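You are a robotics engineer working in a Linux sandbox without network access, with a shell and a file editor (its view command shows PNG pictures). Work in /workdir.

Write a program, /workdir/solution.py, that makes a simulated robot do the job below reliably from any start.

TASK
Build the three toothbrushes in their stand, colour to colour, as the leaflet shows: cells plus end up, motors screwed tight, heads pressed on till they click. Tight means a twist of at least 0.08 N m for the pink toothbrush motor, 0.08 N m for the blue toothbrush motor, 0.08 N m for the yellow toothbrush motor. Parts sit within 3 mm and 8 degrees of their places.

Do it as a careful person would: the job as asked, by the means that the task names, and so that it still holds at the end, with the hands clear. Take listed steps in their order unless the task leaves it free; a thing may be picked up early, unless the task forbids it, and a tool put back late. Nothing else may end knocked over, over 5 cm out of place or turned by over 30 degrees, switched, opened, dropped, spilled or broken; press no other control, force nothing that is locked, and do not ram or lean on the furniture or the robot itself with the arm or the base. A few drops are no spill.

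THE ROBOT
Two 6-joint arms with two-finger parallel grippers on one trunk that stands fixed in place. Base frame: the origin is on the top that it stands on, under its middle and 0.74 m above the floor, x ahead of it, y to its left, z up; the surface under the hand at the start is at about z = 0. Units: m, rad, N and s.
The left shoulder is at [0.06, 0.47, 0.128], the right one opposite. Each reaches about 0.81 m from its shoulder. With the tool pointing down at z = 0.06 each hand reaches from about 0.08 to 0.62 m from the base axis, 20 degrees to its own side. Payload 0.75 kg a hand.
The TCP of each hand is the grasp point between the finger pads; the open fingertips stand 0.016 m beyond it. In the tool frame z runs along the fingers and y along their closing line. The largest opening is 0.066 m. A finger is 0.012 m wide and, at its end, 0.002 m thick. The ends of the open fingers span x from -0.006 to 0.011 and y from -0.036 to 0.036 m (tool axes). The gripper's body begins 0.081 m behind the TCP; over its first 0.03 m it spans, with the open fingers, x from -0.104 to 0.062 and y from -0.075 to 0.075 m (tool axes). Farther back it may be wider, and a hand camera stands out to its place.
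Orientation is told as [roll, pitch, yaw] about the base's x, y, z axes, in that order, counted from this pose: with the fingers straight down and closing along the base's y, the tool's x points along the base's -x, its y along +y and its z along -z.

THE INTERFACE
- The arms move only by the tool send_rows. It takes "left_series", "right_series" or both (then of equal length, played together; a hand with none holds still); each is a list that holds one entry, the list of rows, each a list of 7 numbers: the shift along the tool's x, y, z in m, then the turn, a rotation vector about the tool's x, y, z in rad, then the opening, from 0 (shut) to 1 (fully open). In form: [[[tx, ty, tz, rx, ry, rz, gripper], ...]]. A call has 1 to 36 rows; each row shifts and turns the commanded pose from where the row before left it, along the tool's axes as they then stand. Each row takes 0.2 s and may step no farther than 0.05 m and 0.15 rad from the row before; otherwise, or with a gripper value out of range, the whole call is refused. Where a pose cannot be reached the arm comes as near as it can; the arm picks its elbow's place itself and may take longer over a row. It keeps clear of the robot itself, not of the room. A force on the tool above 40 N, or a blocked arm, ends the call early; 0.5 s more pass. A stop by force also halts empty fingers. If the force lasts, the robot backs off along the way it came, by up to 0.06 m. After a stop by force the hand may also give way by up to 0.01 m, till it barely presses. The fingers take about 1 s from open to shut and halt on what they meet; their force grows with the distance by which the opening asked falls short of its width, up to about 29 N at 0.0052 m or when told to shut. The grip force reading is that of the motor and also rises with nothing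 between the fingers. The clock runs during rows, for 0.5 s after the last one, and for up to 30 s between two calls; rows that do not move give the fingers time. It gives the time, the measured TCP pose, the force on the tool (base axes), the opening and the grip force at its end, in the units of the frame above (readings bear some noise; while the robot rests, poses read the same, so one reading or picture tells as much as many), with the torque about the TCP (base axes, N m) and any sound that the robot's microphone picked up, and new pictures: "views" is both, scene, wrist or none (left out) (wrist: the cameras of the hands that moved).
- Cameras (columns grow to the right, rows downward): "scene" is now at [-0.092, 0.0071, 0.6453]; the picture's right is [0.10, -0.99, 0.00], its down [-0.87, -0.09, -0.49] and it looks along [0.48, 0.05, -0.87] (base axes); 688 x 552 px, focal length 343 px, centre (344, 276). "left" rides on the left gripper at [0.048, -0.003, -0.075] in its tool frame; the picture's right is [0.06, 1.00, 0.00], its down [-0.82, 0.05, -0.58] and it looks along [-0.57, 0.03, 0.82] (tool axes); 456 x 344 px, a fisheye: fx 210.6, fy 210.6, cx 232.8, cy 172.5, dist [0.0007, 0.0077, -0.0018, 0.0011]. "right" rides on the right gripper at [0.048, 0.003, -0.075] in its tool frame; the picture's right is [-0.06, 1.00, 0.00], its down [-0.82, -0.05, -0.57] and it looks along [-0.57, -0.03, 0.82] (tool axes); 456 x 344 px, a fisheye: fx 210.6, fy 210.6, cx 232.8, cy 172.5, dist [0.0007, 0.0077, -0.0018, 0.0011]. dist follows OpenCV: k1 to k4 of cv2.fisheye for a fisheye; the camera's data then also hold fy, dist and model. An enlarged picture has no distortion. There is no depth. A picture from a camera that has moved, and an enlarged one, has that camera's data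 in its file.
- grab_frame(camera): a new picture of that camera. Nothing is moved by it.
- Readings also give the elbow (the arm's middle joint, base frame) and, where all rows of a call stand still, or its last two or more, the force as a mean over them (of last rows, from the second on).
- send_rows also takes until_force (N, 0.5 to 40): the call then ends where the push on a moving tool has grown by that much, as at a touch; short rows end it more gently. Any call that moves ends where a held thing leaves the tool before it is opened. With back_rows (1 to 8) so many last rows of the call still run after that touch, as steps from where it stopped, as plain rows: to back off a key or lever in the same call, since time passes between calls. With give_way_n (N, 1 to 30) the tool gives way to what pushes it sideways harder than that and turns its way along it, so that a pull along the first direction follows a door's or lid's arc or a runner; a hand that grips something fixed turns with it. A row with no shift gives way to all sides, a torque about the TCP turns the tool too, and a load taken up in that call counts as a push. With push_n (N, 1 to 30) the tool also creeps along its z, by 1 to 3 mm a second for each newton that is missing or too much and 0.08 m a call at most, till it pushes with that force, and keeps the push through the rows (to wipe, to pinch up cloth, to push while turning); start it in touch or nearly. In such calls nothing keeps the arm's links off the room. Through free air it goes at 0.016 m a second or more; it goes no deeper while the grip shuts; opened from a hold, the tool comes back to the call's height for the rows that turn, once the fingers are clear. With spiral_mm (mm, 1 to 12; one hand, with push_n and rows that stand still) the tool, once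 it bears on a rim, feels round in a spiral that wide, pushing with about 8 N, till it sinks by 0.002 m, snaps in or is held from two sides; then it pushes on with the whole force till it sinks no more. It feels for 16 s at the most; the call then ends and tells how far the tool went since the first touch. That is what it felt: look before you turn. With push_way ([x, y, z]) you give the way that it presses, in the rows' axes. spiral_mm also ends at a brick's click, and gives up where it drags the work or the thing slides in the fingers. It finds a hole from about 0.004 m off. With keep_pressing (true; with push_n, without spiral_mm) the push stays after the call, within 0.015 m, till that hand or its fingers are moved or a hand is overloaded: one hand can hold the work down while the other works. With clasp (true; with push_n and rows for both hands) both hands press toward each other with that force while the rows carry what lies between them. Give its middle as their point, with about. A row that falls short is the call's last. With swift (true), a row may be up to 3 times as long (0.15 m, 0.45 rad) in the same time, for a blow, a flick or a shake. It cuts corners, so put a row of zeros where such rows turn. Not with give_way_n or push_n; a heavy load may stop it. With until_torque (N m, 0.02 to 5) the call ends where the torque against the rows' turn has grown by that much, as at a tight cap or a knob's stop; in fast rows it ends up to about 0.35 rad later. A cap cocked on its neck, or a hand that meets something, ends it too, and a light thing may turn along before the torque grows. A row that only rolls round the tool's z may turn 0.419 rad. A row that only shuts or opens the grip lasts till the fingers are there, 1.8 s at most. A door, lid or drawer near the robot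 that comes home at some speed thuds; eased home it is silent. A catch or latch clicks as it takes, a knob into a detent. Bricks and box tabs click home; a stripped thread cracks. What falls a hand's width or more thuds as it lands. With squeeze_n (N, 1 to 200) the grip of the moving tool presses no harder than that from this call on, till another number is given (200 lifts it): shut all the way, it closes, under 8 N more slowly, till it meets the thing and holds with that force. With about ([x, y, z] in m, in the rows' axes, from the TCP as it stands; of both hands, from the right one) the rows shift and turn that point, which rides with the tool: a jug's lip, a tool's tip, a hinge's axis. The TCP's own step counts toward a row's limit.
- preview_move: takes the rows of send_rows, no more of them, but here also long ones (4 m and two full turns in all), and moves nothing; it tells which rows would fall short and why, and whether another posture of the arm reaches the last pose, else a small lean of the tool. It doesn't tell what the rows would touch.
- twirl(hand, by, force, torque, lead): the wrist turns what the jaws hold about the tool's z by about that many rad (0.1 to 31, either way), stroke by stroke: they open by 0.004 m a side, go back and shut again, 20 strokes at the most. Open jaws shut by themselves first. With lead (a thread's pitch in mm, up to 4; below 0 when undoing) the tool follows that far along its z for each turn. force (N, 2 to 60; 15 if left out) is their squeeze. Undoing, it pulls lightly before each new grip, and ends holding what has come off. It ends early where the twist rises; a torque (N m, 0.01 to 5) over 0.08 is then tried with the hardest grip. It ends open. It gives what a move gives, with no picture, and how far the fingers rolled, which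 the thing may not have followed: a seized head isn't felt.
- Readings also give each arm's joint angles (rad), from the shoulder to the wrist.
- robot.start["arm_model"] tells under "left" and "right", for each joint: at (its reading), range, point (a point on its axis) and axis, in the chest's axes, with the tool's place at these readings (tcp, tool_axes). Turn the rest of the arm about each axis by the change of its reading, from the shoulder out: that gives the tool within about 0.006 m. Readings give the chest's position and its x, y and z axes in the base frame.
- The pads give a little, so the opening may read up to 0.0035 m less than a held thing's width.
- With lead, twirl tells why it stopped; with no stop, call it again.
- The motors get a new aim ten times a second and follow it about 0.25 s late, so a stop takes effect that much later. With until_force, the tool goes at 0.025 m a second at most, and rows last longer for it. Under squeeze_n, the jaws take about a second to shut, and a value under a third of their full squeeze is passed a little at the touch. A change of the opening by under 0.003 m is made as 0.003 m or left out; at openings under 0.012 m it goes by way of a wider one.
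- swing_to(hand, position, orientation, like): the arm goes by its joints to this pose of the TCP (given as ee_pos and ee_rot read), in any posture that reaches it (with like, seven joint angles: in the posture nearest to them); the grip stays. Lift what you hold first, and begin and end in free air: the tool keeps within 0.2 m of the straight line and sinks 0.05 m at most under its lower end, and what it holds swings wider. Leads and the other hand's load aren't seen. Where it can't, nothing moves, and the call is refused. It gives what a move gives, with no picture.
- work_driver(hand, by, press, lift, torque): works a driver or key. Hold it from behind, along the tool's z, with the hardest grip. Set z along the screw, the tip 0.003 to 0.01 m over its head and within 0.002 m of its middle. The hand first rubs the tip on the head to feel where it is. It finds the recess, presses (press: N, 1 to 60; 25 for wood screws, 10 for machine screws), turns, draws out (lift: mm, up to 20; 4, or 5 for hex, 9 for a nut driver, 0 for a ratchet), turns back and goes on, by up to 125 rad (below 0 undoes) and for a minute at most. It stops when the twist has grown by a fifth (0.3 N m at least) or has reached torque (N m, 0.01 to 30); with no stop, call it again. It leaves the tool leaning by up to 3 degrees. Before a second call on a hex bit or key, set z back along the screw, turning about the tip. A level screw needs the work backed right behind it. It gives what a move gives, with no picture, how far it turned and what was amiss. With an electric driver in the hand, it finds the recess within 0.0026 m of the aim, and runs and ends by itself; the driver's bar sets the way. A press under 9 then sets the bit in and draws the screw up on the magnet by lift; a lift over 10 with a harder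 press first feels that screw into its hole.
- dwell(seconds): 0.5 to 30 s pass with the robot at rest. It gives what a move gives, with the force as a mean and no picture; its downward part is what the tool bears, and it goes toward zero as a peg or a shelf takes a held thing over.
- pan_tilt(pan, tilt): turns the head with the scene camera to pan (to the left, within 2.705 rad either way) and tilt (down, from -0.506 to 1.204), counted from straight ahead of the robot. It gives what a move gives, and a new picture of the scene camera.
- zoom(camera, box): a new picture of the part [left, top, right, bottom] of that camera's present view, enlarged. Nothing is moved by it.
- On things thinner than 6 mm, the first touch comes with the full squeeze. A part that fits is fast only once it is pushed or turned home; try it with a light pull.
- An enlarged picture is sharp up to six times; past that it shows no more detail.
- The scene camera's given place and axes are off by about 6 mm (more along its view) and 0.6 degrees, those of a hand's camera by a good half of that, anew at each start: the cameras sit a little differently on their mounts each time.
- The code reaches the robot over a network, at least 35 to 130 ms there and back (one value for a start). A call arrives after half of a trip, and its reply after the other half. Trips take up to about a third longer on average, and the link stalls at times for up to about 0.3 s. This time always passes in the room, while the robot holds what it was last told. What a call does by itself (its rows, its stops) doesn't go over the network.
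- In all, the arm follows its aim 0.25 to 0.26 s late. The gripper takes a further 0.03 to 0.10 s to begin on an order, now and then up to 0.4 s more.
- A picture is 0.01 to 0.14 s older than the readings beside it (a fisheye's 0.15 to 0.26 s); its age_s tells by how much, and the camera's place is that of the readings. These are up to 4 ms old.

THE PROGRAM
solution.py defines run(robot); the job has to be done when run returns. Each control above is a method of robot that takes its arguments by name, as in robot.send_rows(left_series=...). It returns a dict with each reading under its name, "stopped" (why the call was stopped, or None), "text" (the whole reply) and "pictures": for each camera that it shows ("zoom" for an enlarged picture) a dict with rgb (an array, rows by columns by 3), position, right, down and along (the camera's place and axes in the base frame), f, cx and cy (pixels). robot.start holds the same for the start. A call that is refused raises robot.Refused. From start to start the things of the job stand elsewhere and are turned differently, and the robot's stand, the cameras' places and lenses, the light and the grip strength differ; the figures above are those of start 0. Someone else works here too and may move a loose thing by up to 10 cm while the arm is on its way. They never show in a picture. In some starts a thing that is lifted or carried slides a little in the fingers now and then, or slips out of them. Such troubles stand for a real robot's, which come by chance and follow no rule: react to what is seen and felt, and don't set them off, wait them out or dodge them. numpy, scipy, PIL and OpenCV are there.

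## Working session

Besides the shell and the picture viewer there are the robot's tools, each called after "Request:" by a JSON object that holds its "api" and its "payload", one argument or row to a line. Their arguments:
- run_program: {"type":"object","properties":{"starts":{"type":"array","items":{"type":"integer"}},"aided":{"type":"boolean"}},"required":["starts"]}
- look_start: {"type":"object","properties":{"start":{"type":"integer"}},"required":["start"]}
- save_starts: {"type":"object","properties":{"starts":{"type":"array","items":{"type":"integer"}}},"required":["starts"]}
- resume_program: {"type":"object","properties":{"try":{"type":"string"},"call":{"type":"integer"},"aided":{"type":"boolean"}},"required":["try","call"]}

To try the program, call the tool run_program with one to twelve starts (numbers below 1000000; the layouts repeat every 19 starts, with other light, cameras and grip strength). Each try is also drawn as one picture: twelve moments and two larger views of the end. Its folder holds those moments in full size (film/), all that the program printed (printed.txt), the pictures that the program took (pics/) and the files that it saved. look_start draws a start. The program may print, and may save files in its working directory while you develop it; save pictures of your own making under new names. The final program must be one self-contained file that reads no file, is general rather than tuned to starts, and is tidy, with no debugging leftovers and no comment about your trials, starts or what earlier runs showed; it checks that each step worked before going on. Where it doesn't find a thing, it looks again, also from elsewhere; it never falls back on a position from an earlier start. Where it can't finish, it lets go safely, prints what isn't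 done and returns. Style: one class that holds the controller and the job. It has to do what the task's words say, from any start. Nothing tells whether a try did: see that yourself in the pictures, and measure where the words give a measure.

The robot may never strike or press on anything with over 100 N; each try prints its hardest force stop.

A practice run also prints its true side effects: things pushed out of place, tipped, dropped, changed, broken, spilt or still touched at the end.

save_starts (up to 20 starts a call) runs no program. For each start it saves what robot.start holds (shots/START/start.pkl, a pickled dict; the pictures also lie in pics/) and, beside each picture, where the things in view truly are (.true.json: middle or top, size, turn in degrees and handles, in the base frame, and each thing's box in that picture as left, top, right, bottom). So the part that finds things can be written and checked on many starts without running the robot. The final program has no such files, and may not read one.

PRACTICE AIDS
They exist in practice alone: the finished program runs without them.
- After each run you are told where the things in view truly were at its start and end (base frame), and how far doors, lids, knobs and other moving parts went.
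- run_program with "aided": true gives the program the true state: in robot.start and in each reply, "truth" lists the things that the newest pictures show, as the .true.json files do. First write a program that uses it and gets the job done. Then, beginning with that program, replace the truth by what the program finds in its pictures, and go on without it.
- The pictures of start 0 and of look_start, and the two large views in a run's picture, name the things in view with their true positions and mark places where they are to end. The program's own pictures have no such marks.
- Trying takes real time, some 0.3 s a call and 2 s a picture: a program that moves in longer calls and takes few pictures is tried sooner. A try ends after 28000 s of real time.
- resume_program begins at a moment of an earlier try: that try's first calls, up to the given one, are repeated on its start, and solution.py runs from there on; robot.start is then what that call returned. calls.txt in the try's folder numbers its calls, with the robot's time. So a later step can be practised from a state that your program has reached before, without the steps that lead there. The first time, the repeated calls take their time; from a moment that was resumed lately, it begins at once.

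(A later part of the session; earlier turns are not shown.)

```bash
cd /workdir; cat src/g_control.py; cat dev/harness.py dev/core.py dev/exp6.py
```

```text
# ---------------------------------------------------------------------------------------------------------------------

class ToothbrushBuilder:
    """Finds the parts, moves the arms and builds the toothbrushes step by step as the leaflet shows."""

    def __init__(self, robot):
        self.robot = robot
        self.arms = [make_arm(robot.start, name) for name in ('left', 'right')]
        self.gains = {name: white_gains(picture['rgb']) for name, picture in robot.start['pictures'].items()}
        self.parts = [make_part(kind, PURPLE if kind == 'cell' else colour) for kind in FORMS for colour in POCKET_Y]
        self.fixtures = board_obstacles()
        self.surroundings = []
        self.note(robot.start)

    # Moving ----------------------------------------------------------------------------------------------------------

    def note(self, reply):
        for arm in self.arms:
            arm.read = solve_joints(arm, tool_reading(reply, arm.name))
            arm.opening = reply[arm.name + '_opening']
        return reply

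    def obstacles(self, arm, without=()):
        """All that this arm must keep clear of: board, parts, surroundings, the camera mast and the other arm."""
        found = self.fixtures + self.surroundings
        found += [post(base_pose(arm, arm.errors), radius, 0, height) for radius, height in ((0.05, 0.03), (0.03, 0.7))]
        for part in self.parts:
            if part.pose is not None and not any(part is other for other in without):
                found += part_obstacles(part, part.pose)
        other = next(other for other in self.arms if other is not arm)
        return found + [prism(tool_pose(other) @ frame((-0.02, 0, -0.11)), (0.09, 0.08, 0.13), 0.04)]

    def align_aim(self, arm):
        """Gives the arm an absolute aim where it stands, after which its rows can be reckoned exactly."""
        arm.way = np.zeros(6)
        arm.aim = arm.read
        tool = links(arm, arm.aim).tool
        self.note(self.robot.swing_to(hand=arm.name, position=tool[:3, 3].tolist(), orientation=Rotation.from_matrix(
            tool[:3, :3] @ TOOL_DOWN).as_euler('xyz').tolist()))

    def send(self, arm, rows, **options):
        reply = self.note(self.robot.send_rows(**{arm.name + '_series': [rows]}, **options))
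        if reply['stopped']:
            arm.aim = arm.read
        return reply

    def rows_along(self, arm, way, pace):
        """Rows that lead the arm through these true joint angles; each joint's aim runs ahead by its friction's play."""
        way = np.vstack([arm.read, read_joints(arm, way)])
        tools = links(arm, way).tool
        steps = np.array([offset(b, a) for a, b in zip(tools, tools[1:])])
        gone = np.cumsum([0, *np.maximum(norm(steps[:, :3]) / pace, norm(steps[:, 3:]) / min(6 * pace, 0.12)) + 1e-9])
        count = int(np.ceil(gone[-1]))
        marks = np.linspace(0, gone[-1], count + 1)
        if count > 2:
            marks = np.concatenate([[0, marks[1] / 3], marks[1:-1], [marks[-1] - marks[1] / 3, marks[-1]]])
        way = np.column_stack([np.interp(marks, gone, angles) for angles in way.T])
        rows, turned = [], arm.read
        for joints in way[1:]:
            moving = np.abs(joints - turned) > 0.2 * JOINT_PLAY.clip(max=0.003)
            arm.way, turned = np.where(moving, np.sign(joints - turned), arm.way), np.where(moving, joints, turned)
            aim = joints + arm.droop + JOINT_PLAY * arm.way
            step = offset(inverse(links(arm, arm.aim).tool) @ links(arm, aim).tool, np.eye(4))
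            rows.append([*step.tolist(), arm.grip])
            arm.aim = aim
        return rows

    def follow(self, arm, legs, pace=0.035, still=0, touching=False, **options):
        """Moves along the legs, each a sequence of true joint angles; gives the last reply."""
        if arm.aim is None:
            arm.aim = arm.read + arm.droop
        rows, read = [], arm.read
        for leg in legs:
            rows += self.rows_along(arm, leg, pace)
            arm.read = read_joints(arm, leg[-1])
        rows, arm.read = rows + [[0.0] * 6 + [arm.grip]] * still, read
        for first in range(0, len(rows), 36):
            reply = self.send(arm, rows[first:first + 36], **options)
            if reply['stopped']:
                return reply
        if not touching:
            arm.droop = np.clip(arm.aim - arm.read - JOINT_PLAY * arm.way, -0.03, 0.03)
        return reply

    def slide(self, arm, tool, pace=0.015, **options):
        return self.follow(arm, [joints_for(arm, straight(tool_pose(arm), tool)[1:])], pace, **options)

    def settle(self, arm, tool, point=FINGERTIP * Z, within=0.0005, tries=5):
        """Corrects the arm's rest till this point of the tool is where it should be; gives the miss across."""
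        for attempt in range(tries + 1):
            miss = apply(tool_pose(arm), point) - apply(tool, point)
            if attempt == tries or (norm(miss[:2]) < within and abs(miss[2]) < 2 * within):
                return norm(miss[:2])
            self.slide(arm, tool)

    def set_grip(self, arm, opening, **options):
        arm.grip = float(np.clip(opening / FULL_OPENING, 0, 1))
        return self.send(arm, [[0.0] * 6 + [arm.grip]], **options)

    def rest_joints(self, arm):
        """A posture high beside the work, out of the other arm's and the scene camera's way."""
        turn = rotation(-arm.side * 0.9 * Z)
        return solve_joints(arm, frame(arm.shoulder * [1, 1, 0] + turn @ [0.28, 0, 0.265], turn @ rotation(0.1 * Y) @ TOOL_DOWN))

    def travel(self, arm, goal, without=(), still=0):
        """Takes the arm round all obstacles to these true joint angles; tells whether it got there."""
        balls = hand_balls(max(arm.opening, arm.grip * FULL_OPENING))
        if arm.load:
            balls = np.vstack([balls, load_balls(arm.load.part, arm.load.pose)])
        legs = find_way(arm, true_joints(arm), goal, balls, self.obstacles(arm, without), self.rest_joints(arm))
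        if legs is None:
            return False
        legs = [leg for leg in legs if np.abs(leg[-1] - leg[0]).max() > 0.002] or [goal[None]]
        return not self.follow(arm, legs, still=still)['stopped']

    # Seeing ----------------------------------------------------------------------------------------------------------

    def enlarge(self, camera, view, points, least=45, most=110):
        """An enlarged view of these points of the world, taken from where the view was."""
        pixels = project(view, points)
        half = np.clip(np.ptp(pixels, axis=0).max() / 2 + 12, least, most)
        middle = np.clip((pixels.min(0) + pixels.max(0)) / 2, half, view.size - half)
        box = [int(value) for value in (*(middle - half), *(middle + half))]
        return make_view(self.robot.zoom(camera=camera, box=box)['pictures']['zoom'], self.gains[camera], view.pose)

    def grab(self, camera):
        picture = self.robot.grab_frame(camera=camera)['pictures'][camera]
        return make_view(picture, self.gains[camera], told_pose(picture))

    def scene_views(self):
        """Finds the board with the scene camera and gives enlarged views of the work, or none if it is not seen."""
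        view = self.grab('scene')
        board = find_board(view)
        if board is None:
            return []
        for arm in self.arms:
            if norm(offset(base_pose(arm, arm.errors) @ board, np.eye(4))[:2]) > 0.03:
                arm.base, arm.errors[BASE] = inverse(flattened(board)), 0
        view.pose = inverse(board) @ view.pose
        views = [self.enlarge('scene', view, rectangle((-0.17, 0.17), (y - 0.12, y + 0.12), 0.03), most=150)
                 for y in (-0.24, 0.03, 0.30)]
        found = fit(views, BOARD, np.eye(4), np.diag([0.003] * 3 + [0.01] * 3) ** 2, (8, 4, 3, 2), spacing=7)
        self.trace('scene', hits=found.hits, share=found.share, d=offset(found.pose, np.eye(4)) * 1000)
        for view in views:
            view.pose = inverse(found.pose) @ view.pose
        return views

    def snap(self, arm, *details):
        """Takes the hand camera's picture and an enlarged one of each detail, a set of points of the world."""
        view = self.grab(arm.name)
        view.pose = camera_pose(arm, arm.errors)
        return [view] + [self.enlarge(arm.name, view, points) for points in details]

    def pose_views(self, arm, views):
        hand = [(finger_shapes(arm.opening), tool_pose(arm))]
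        for view in views:
            view.pose, view.covers = camera_pose(arm, arm.errors), hand

    def part_covers(self, without=()):
        return [(part.shapes, part.pose) for part in self.parts
                if part.pose is not None and not any(part is other for other in without)]

    def look(self, arm, *details):
        """Takes pictures with the hand camera and corrects the arm's errors by where the board shows in them."""
        forget_local_errors(arm)
        views = self.snap(arm, *details)
        self.pose_views(arm, views)
        expected = views[0].pose
        slopes = error_slopes(arm, lambda errors: expected @ inverse(camera_pose(arm, errors)))
        spread = slopes @ arm.spread @ slopes.T
        reaches = (24, 16, 10, 6, 3) if np.trace(spread[:3, :3]) > 0.005 ** 2 else (8, 4)
        spread = 4 * spread + np.diag([0.001] * 3 + [0.004] * 3) ** 2
        covers = self.part_covers() + ([(arm.load.part.shapes, tool_pose(arm) @ arm.load.pose)] if arm.load else [])
        board = fit(views[:1], BOARD, np.eye(4), spread, reaches, covers)
        board = fit(views, BOARD, board.pose, spread, (3, 2), covers, 7)
        self.trace('look', arm=arm.name, hits=board.hits, share=board.share, d=offset(board.pose, np.eye(4)) * 1000)
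        if board.hits > 40 and board.share > 0.3:
            learn_errors(arm, slopes, offset(board.pose, np.eye(4)), board.information / 2)
            self.pose_views(arm, views)
        return views

    def calibrate_eye(self, arm):
        """Finds where the hand camera sits by the outlines of the fingertips."""
        tips = apply(tool_pose(arm), [(0.02, 0.034, FINGERTIP), (-0.01, -0.034, 0)])
        view = self.snap(arm, tips)[1]
        view.pose = expected = eye_pose(arm, arm.errors)
        shapes = finger_shapes(arm.opening, -0.014)
        for shape in shapes:
            near_tip = shape.ends[:, :, 2].max(axis=1) > 0
            shape.ends, shape.faces = shape.ends[near_tip], shape.faces[near_tip]
        slopes = error_slopes(arm, lambda errors: expected @ inverse(eye_pose(arm, errors)))
        found = fit([view], shapes, np.eye(4), slopes @ arm.spread @ slopes.T, (40, 24, 12, 6, 3, 2))
        self.trace('eye', arm=arm.name, hits=found.hits, share=found.share, d=offset(found.pose, np.eye(4)) * 1000)
        if found.share > 0.4:
            information = np.linalg.inv(np.linalg.inv(found.information + np.eye(6)) + np.eye(6) * 0.0003 ** 2)
            learn_errors(arm, slopes, offset(found.pose, np.eye(4)), information)
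        return found.share > 0.4

    def measure_load(self, arm, views):
        """Finds how the held part sits between the fingers; tells whether it was seen there."""
        tool, load = tool_pose(arm), arm.load
        start = tool @ load.pose
        lever = start[:3, 3] - apply(tool, (PAD_X, 0, FINGERTIP - 0.003))
        axes = np.kron(np.eye(2), tool[:3, :3])
        axes[:3, 3:] = cross(tool[:3, :3].T, lever).T
        spread = axes @ np.diag([0.003, 0.0004, 0.003, 0.015, 0.12, 0.015]) ** 2 @ axes.T
        rolls = [0]
        if len(load.part.form.turns) < len(ALL_ROUND):
            spread[3:, 3:] += np.outer(start[:3, 2], start[:3, 2]) * 0.15 ** 2
            rolls = [0, 0.25, -0.25]
        found = max((fit(views, load.part.shapes, start @ frame(axes=rotation(roll * Z)), spread, (24, 14, 8, 4, 3, 2),
                         spacing=4) for roll in rolls), key=lambda result: result.share)
        self.trace('load', part=load.part.name, hits=found.hits, share=found.share, views=views, shapes=load.part.shapes,
                   pose=found.pose, d=offset(inverse(tool) @ found.pose, load.pose) * 1000)
        if found.share > 0.4:
            load.pose = inverse(tool) @ found.pose
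        return found.share > 0.4

    def hand_views(self, arm, y):
        """Enlarged views from above of the strip of the work that runs across the board at this y."""
        joints = vantage(arm, np.array([0, y, 0]), 0.35, -arm.side * np.pi / 2, self.obstacles(arm))
        if joints is None or not self.travel(arm, joints, still=2):
            return []
        return self.look(arm, *(rectangle((x - 0.09, x + 0.09), (y - 0.1, y + 0.1), 0.02) for x in (-0.09, 0.09)))[1:]

    def find_surroundings(self, views):
        """Finds the leaflet and any heap on the table; gives them as covers."""
        leaflet = find_leaflet(views)
        covers = [] if leaflet is None else [(LEAFLET, leaflet)]
        self.surroundings = [prism(pose @ LEAFLET_FACE @ frame((0.149, 0, -0.04)), (0.149, 0.21, 0.04)) for _, pose in covers]
        blank(views, covers + [(BOARD[:2], np.eye(4))])
        for middle, radius in find_clutter(views):
            self.surroundings.append(post(frame([*middle, 0]), radius, 0, 0.8 * radius))
            covers.append(([lathe([(radius, 0), (radius, 0.3 * radius), (0.5 * radius, 0.8 * radius)], ANY)], frame([*middle, 0])))
            self.trace('clutter', at=middle * 1000, r=radius * 1000)
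        blank(views, covers[1:])
        return covers

    def find_parts(self, views, wanted, spots, covers):
        """Searches the views for the wanted parts over these spots; the best fits that do not overlap are taken."""
        for part in wanted:
            part.pose = None
        blank(views, self.part_covers())
        for small in (False, True):
            missing = [part for part in wanted if part.pose is None and (small or part.kind != 'ring')]
            hiding = [(BOARD, np.eye(4))] + covers + self.part_covers()
            fits = [(name, found) for name, part in {part.name: part for part in missing}.items()
                    for found in find_candidates(views, part, spots, hiding, 3 if part.kind == 'cell' else 2)]
            taken = []
            for name, found in sorted(fits, key=lambda pair: -pair[1].share ** 3 * pair[1].hits):
                part = next((part for part in missing if part.name == name and part.pose is None), None)
                self.trace('cand', name=name, hits=found.hits, share=found.share, at=found.pose[:3, 3] * 1000, axis=found.pose[:3, 2])
                if part and found.share > 0.4 and found.hits > 15 and not self.overlaps(part, found.pose):
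                    part.pose = fit_spin(views, part, found, hiding, (-1, -0.5, 0.5, 1, 1.57)).pose
                    taken.append((part.shapes, part.pose))
                    self.trace('FOUND', name=name, hits=found.hits, share=found.share)
            blank(views, taken)

    def overlaps(self, part, pose):
        others = [piece for other in self.parts if other.pose is not None for piece in part_obstacles(other, other.pose)]
        balls = load_balls(part, pose)
        return gaps(balls[:, :3], balls[:, 3], others + self.fixtures[1:2]).min() < -0.005

"""dev wrapper: trace, log, checkpoints, replay"""
from core import *
from lib import Logger,load
import time,pickle,json
from PIL import Image
def fmt(v):
    return np.array2string(v,precision=1,separator=' ').replace('\n','') if isinstance(v,np.ndarray) else f'{v:.3g}' if isinstance(v,float) else str(v)
class Replay:
    class Refused(Exception): pass
    def __init__(s,run,first=0,check=True):
        s.run=run; s.L={e[0]:e for e in load(run)}; s._n=first; s.check=check
        s.nums=sorted({int(f.split('/')[-1].split('_')[0]) for f in glob.glob(run+'/pics/[0-9]*.png')}); s.start=s.reply(first)
    def reply(s,n):
        r=dict(s.L[n][3]); P={}
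        for c,p in r['pictures'].items(): P[c]=dict(p,rgb=np.array(Image.open(f'{s.run}/pics/{s.nums[r["pic"]]:03d}_{c}.png').convert('RGB')))
        r['pictures']=P; return r
    def __getattr__(s,name):
        def g(**kw):
            s._n+=1
            if s._n not in s.L: raise EOFError(s._n)
            if s.L[s._n][1]!=name: raise EOFError(f'diverged at {s._n}: {name} vs {s.L[s._n][1]}')
            return s.reply(s._n)
        return g
class Dev(ToothbrushBuilder):
    def __init__(s,robot,log=None,state=None):
        s.log=log or open('trace.txt','w'); s.t=0; s.npic=0; s.truth={}; s.live=not isinstance(robot,Replay); s.cpu0=time.process_time()
        robot=Logger(robot) if s.live else robot
        if state is None: super().__init__(robot)
        else: s.__dict__.update(state); s.robot=robot; s.note(robot.start)
    def checkpoint(s,what=''):
        if s.live:
            s.note(s.robot.dwell(seconds=0.5)); os.makedirs('ck',exist_ok=True)
            pickle.dump({k:v for k,v in s.__dict__.items() if k not in('robot','log','live','cpu0','last')},open(f'ck/{s.robot._n}_{s.t:.2f}.pkl','wb'))
        else: s.note(s.robot.dwell(seconds=0.5))
        s.trace('CHECKPOINT',what=what,cpu=time.process_time()-s.cpu0)
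    def note(s,reply):
        s.t=reply['t']; s.last=reply
        if reply.get('stopped'): s.trace('STOP',why=reply['stopped'])
        return super().note(reply)
    def trace(s,label,views=None,shapes=None,pose=None,**kw):
        if views:
            s.npic+=1; cv2.imwrite(f'f{s.npic:03d}_{label}.jpg',drawfit(views[-1],shapes,pose,1)); kw['pic']=s.npic
        print(f'{s.t:6.1f} #{getattr(s.robot,"_n",0) if hasattr(s,"robot") else 0}',label,' '.join(f'{k}={fmt(v)}' for k,v in kw.items()),file=s.log,flush=True)
    def send(s,arm,rows,**kw):
        before=arm.read; r=super().send(arm,rows,**kw)
        if s.live:
            with open('moves.pkl','ab') as f: pickle.dump((arm.name,before,arm.read,arm.aim,arm.way.copy(),len(rows),kw,links(arm,arm.read).loads,r['stopped']),f)
        return r
    def extra(s,r): return {k:v for k,v in r.items() if not k.startswith(('left_','right_','chest','head')) and k not in('t','text','truth','pictures')}
    def part(s,name): return [p for p in s.parts if p.name==name][0]
def make(cls,robot):
    if robot.start['t']<0.01: return cls(robot)
    C=[]
    for f in glob.glob('/workdir/runs/*/ck/*.pkl'):
        if abs(float(f.split('_')[-1][:-4])-robot.start['t'])<0.006: C.append(f)
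    print('resuming from',C)
    return cls(robot,state=pickle.load(open(sorted(C)[-1],'rb')))
"""dev access to the pieces in src/"""
import glob,sys,os
sys.path.insert(0,'/workdir/dev')
_src=''.join(open(f).read() for f in sorted(glob.glob('/workdir/src/[a-z]_*.py')))
open('/workdir/v/built.py','w').write(_src)
exec(compile(_src,'/workdir/v/built.py','exec'))
np.set_printoptions(precision=2,suppress=True,linewidth=200)
def drawfit(view,shapes,pose,scale=2,im=None,covers=(),colour=(0,255,0),spacing=2):
    if im is None: im=cv2.resize((np.clip(view.rgb,0,1)**0.8*255).astype(np.uint8)[...,::-1],None,fx=scale,fy=scale,interpolation=cv2.INTER_CUBIC).copy()
    rows=outline(view,shapes,pose,covers,spacing)
    for p in (project(view,apply(pose,rows[:,:3]))+0.5)*scale: 
        x,y=int(p[0]),int(p[1])
        if 0<=x<im.shape[1] and 0<=y<im.shape[0]: im[y,x]=colour; im[y,max(x-1,0)]=colour
    return im
def pics(run):
    from lib import load
    L=load(run); fs=sorted(glob.glob(run+'/pics/*.png')); nums=sorted({f.split('/')[-1][:3] for f in fs if '_' in f})
    E=[e for e in L if e[3]['pictures']]
    return L,[(e,{c:f'{run}/pics/{n}_{c}.png' for c in e[3]['pictures']}) for e,n in zip(E,nums)]
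import sys; sys.path.insert(0,'/workdir/dev')
from harness import *
class E(Dev):
    def go(s):
        for arm in s.arms: s.align_aim(arm); s.calibrate_eye(arm)
        for arm in s.arms: s.follow(arm,[swing(true_joints(arm),s.rest_joints(arm))],still=2)
        V=s.scene_views()
        for arm,ys in zip(s.arms,((0.29,0.11),(-0.24,-0.07))):
            s.look(arm)
            for y in ys: V+=s.hand_views(arm,y)
            s.travel(arm,s.rest_joints(arm))
        return V
def run(robot):
    E(robot).go()
```

```bash
cd /workdir; cat dev/q2.py dev/q3.py dev/q6.py dev/truth.py; cat dev/exp5.py
```

```text
from exp6 import *
import io
def survey_run(s): return sorted(glob.glob(f'/workdir/runs/01[789]_start{s}'))[-1]
def truths(R):
    T={}
    for e in R.L.values():
        for t in e[3].get('truth',[]): T[(t['name'],tuple(np.round(t['centre'],2)))]=t
    T=list(T.values()); hd=[t for t in T if 'pink bristled' in t['name']][0]['centre']; return T,frame((hd[0]+0.002,hd[1]+0.191,0))
def compare(b,T,B):
    out=[]
    for p in b.parts:
        if p.pose is None: out.append(f'{p.name}:MISSING'); continue
        c=apply(p.pose,[-0.002*(p.kind=='head'),0,p.form.length/2]); C=[t for t in T if t['name'].endswith(p.kind) and (p.kind=='cell' or t['name'].startswith(COLOUR_NAMES[p.colour]))]
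        t=min(C,key=lambda t:norm(apply(inverse(B),t['centre'])-c)); d=(c-apply(inverse(B),t['centre']))*1000; tilt=np.degrees(np.arccos(p.pose[2,2])); dt=tilt-t['tilt']
        if p.kind=='ring' and t['tilt']==180: dt=tilt
        sp=0
        if p.kind in('handle','head') and t['tilt']==0: per=180 if p.kind=='handle' else 360; sp=(np.degrees(np.arctan2(p.pose[1,0],p.pose[0,0]))-t['yaw']-90+per/2)%per-per/2
        if norm(d)>2.5 or abs(dt)>5 or abs(sp)>12: out.append(f'{p.name}:d{d.round()} tilt{dt:.0f} spin{sp:.0f}')
    return out
def getviews(s):
    V,T,B,st=pickle.load(open(f'/workdir/v/views_{s}.pkl','rb'))
    for v in V: v.rgb=v.rgb.astype(np.float32)
    return V,T,B,st
if __name__=='__main__':
  os.chdir('/workdir/v')
  for s in map(int,sys.argv[1:]):
    V,T,B,st=getviews(s); log=io.StringIO(); b=E(Replay(survey_run(s)),log,st); b.parts=[make_part(p.kind,p.colour) for p in b.parts]; t0=time.process_time()
    weigh_colours(V)
    for v in V: blank([v],v.covers)
    covers=b.find_surroundings(V); t1=time.process_time()
    b.find_parts(V,b.parts,lattice(np.arange(-0.25,0.26,0.004),np.arange(-0.45,0.5,0.004)),covers)
    open(f'q2_{s}.txt','w').write(log.getvalue()); print(s,f'{t1-t0:.1f}s {time.process_time()-t1:.1f}s',[l[18:] for l in log.getvalue().splitlines() if 'clutter' in l],*compare(b,T,B),flush=True)
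    pickle.dump({k:v for k,v in b.__dict__.items() if k not in('robot','log','live','cpu0','last')},open(f'state_{s}.pkl','wb'))
    ims=[]
    for v in V:
        sc=1 if v.dist is None else 1.5; im=None
        for p in b.parts:
            if p.pose is not None: im=drawfit(v,p.shapes,p.pose,sc,im,[(BOARD,np.eye(4))],spacing=2)
        ims.append(im)
    from sheet import sheet; sheet(ims,f'q2_{s}.jpg',4,480,400)
from q2 import *
os.chdir('/workdir/v')
D={}
for s in map(int,sys.argv[1:]):
    R=Replay(survey_run(s)); b=E(R,io.StringIO()); V=b.go(); T,B=truths(R)
    for v in V: v.rgb=v.rgb.astype(np.float16)
    D[s]=(V,T,B,{k:v for k,v in b.__dict__.items() if k not in('robot','log','live','cpu0','last')})
    pickle.dump(D[s],open(f'views_{s}.pkl','wb'))
from q2 import *
from scipy.optimize import least_squares
names=['stand_hx','stand_hy','rim_hx','rim_hy','rim_z','mat_hx','mat_hy','nest_x','nest_hx','nest_hy','nest_z','cup_x','cup_r','cup_z','peg_x','peg_r','peg_z','y0','dy','lab_x0','lab_x1','lab_hy','fl_z0','fl_z1','fl_hy','px','py']
p0=np.array([30.1,94.1,34.3,98.5,19,92,276.9,60,14.9,16.8,22,-30,11.5,28,60,9,24,135,56,-26.3,-15.6,12.8,23.6,46.5,17.2,0,0])
def model(p):
    q=Record(**dict(zip(names,p/1000))); T=BOARD_TOP
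    S=[block((-q.stand_hx,q.stand_hx),(-q.stand_hy,q.stand_hy),(T,STAND_TOP),WHITE,GREEN,0.0013),block((-q.rim_hx,q.rim_hx),(-q.rim_hy,q.rim_hy),(T,q.rim_z),BLACK,GREEN),mark(rectangle((-q.mat_hx,q.mat_hx),(-q.mat_hy,q.mat_hy),0.0143),Z,GREEN,WOOD)]
    for y in q.y0+q.dy*np.arange(3):
        S+=[block((q.nest_x-q.nest_hx,q.nest_x+q.nest_hx),(y-q.nest_hy,y+q.nest_hy),(T,q.nest_z),BLACK,GREEN),lathe([(q.cup_r,T),(q.cup_r,q.cup_z)],BLACK,GREEN,(q.cup_x,y)),lathe([(q.peg_r,T),(q.peg_r,q.peg_z)],BLACK,GREEN,(q.peg_x,-y))]
    for c,y in POCKET_Y.items(): S+=[mark(rectangle((q.lab_x0,q.lab_x1),(y-q.lab_hy,y+q.lab_hy),STAND_TOP),Z,c,WHITE),mark(rectangle((q.fl_z0,q.fl_z1),(y-q.fl_hy,y+q.fl_hy),-0.0301)[:,::-1],-X,c,WHITE)]
    return S
lab=['stand','rim','mat']+['nest','cup','peg']*3+['top','front']*3
acc={}
for s in (1,2,3,6,8,10,17,18):
    V,T,B,st=getviews(s); parts=pickle.load(open(f'/workdir/v/state_{s}.pkl','rb'))['parts']; cov=[(p.shapes,p.pose) for p in parts if p.pose is not None]
    for g,G in enumerate([V[:3],V[3:5],V[5:7],V[7:9],V[9:11]]):
        f=fit(G,BOARD,np.eye(4),np.diag([.004]*3+[.02]*3)**2,(8,5,4,4),cov,4); print(s,g,round(f.share,2),offset(f.pose,np.eye(4))*1000)
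        for v,rows,px,n,q in f.seen:
            P=apply(f.pose,rows[:,:3]); sl=np.sum((project(v,P+1e-5*rows[:,3:6])-project(v,P))*n,1)/1e-5; e=np.sum((px-project(v,P))*n,1)/sl*1000
            for r,x in zip(rows,e): acc.setdefault((g>0,lab[int(r[8])],int(np.round(np.arctan2(r[4],r[3])/(np.pi/2)))%4),[]).append(x)
for g in (False,True):
  for l in dict.fromkeys(lab): print('hand' if g else 'scene',l,*[f"{'+x +y -x -y'.split()[d]}:{np.median(acc[g,l,d]):.2f}~{1.48*np.median(abs(acc[g,l,d]-np.median(acc[g,l,d]))):.2f}({len(acc[g,l,d])})" for d in range(4) if (g,l,d) in acc])
import json,glob,numpy as np
def truth(s):
    out={};
    for f in glob.glob(f'/workdir/shots/{s}/pics/*.true.json'):
        for t in json.load(open(f))['things']: out[(t['name'],tuple(t['centre']))]=t
    return sorted(out.values(),key=lambda t:(t['name'].split()[-1],t['name']))
if __name__=='__main__':
  for s in range(19):
    T=truth(s); hd=[t for t in T if 'pink bristled' in t['name']]
    if not hd: print(s,'?'); continue
    o=np.array(hd[0]['centre'])+[0.002,0.191,-0.052]
    print(s,o[:2].round(3),' '.join(f"{t['name'][0]}{t['name'].split()[-1][0].upper()}({(t['centre'][0]-o[0])*1000:.0f},{(t['centre'][1]-o[1])*1000:.0f},{t['centre'][2]*1000:.0f}"+(f";{t['yaw']:.0f}/{t['tilt']})" if t['tilt'] else ')') for t in T if t['name'].split()[-1] in('handle','motor','cell','ring')))
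import sys; sys.path.insert(0,'/workdir/dev')
from exp4 import *
from itertools import combinations
class I(H):
    def jac(s,arm,point):
        q=true_joints(arm); P=tool_pose(arm,q+np.eye(7,6)*1e-5)@np.append(point,1); return P[6,:3],(P[:6,:3]-P[6,:3]).T/1e-5
    def jog(s,arm,dq,**kw):
        way=np.where(dq!=0,np.sign(dq),arm.way); aim=arm.aim+dq+JOINT_PLAY*(way-arm.way); arm.way=way
        return s.aimto(arm,aim,int(np.ceil(abs(aim-arm.aim).max()/0.02)),**kw)
    def line_up(s,arm,point,target):
        log=[]
        for k in range(12):
            at,J=s.jac(arm,point); drift=J[:2,1]/J[2,1]; miss=(target-at)[:2]-drift*(target-at)[2]; log.append(norm(miss)*1000)
            if norm(miss)<0.00025+0.00004*k: break
            E=J[:2]-np.outer(drift,J[2]); best=None
            for js in [*combinations((0,2,3,4,5),1),*combinations((0,2,3,4,5),2)]:
                js=list(js); A=np.vstack([E[:,js],0.03*np.eye(len(js)),0.2*J[2:,js]]); b=np.concatenate([miss,np.zeros(len(js)+1)]); x=np.linalg.lstsq(A,b,rcond=None)[0]
                c=np.sum((A@x-b)**2)+np.sum((0.0012*J[:,js])**2)
                if best is None or c<best[0]: best=(c,js,x)
            dq=np.zeros(6); dq[best[1]]=best[2]; s.jog(arm,dq)
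        s.trace('   lined',log=np.array(log),h=(at-target)[2]*1000)
    def sink(s,arm,point,z):
        at,J=s.jac(arm,point); return s.jog(arm,np.eye(6)[1]*(z-at[2])/J[2,1])
    def go(s):
        arm=s.arms[1]; s.set_grip(arm,0.066); s.robot.dwell(seconds=1); s.align_aim(arm); s.robot.dwell(seconds=0.5); s.calibrate_eye(arm)
        s.follow(arm,[raised(arm,true_joints(arm),0.06)]); s.follow(arm,[swing(true_joints(arm),s.rest_joints(arm))],still=2); s.look(arm); s.look(arm)
        m=s.part('yellow motor'); d=s.part('yellow head'); ring=s.part('yellow ring'); rp=ring.pose; ring.pose=None
        FORMS['head'].grips=[(0.012,0.014,ALL_ROUND)]
        plan=plan_transfer(arm,d,frame((0,-0.062,0.157)),d.form.turns,0.04,s.obstacles(arm,[d])); s.trace('PLAN',lean=plan.lean,cost=plan.cost,g=plan.grasp[:3,0])
        s.take(d,plan); goal=plan.goal.copy(); goal[2,3]=0.182
        assert s.travel(arm,joints_for(arm,goal@inverse(arm.load.pose)),still=2)
        def measure():
            views=s.look(arm,np.vstack([apply(tool_pose(arm)@arm.load.pose,[(0,0,0.03)]),[(0,-0.062,0.135)]])); s.measure_load(arm,views)
            for v in views: v.covers=v.covers+[(d.shapes,tool_pose(arm)@arm.load.pose)]
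            s.refit(m,views,[.0005,.0005,.0003,.008,.008,1e-4]); return apply(m.pose,m.form.length*Z)
        top=measure(); goal[:2,3]=top[:2]
        for off in [(0,0),(1,0),(-1,0),(0,1),(0,-1),(0,0),(2,0),(-2,0),(0,2),(0,-2),(.7,.7),(-.7,.7),(.7,-.7),(-.7,-.7),(0,0)]:
            pt=arm.load.pose[:3,3]; goal[2,3]=0.178; s.slide(arm,goal@inverse(arm.load.pose)); s.sink(arm,pt,0.174)
            top=measure(); pt=arm.load.pose[:3,3]; tg=top+np.array([*off,0])/1000; s.line_up(arm,pt,tg)
            out=[]
            for z in (0.1705,0.1685,0.166):
                r=s.sink(arm,pt,z); out.append((apply(tool_pose(arm),pt)-top)*1000)
            g=s.robot.grab_frame(camera='scene')
            s.trace('TRY',off=off,p=np.array(out).ravel(),F=np.array(r['right_contact_force']),h=s.T(g,'head'),m=s.T(g,'motor'))
            if off==(0,0) and out[-1][2]<-2.5 and s.npic>25: break
            arm.droop[1]=-0.0031*links(arm,arm.read).loads[0]; s.slide(arm,shifted(tool_pose(arm),(0.180-apply(tool_pose(arm),pt)[2])*Z))
def run(robot):
    I(robot).go()
```

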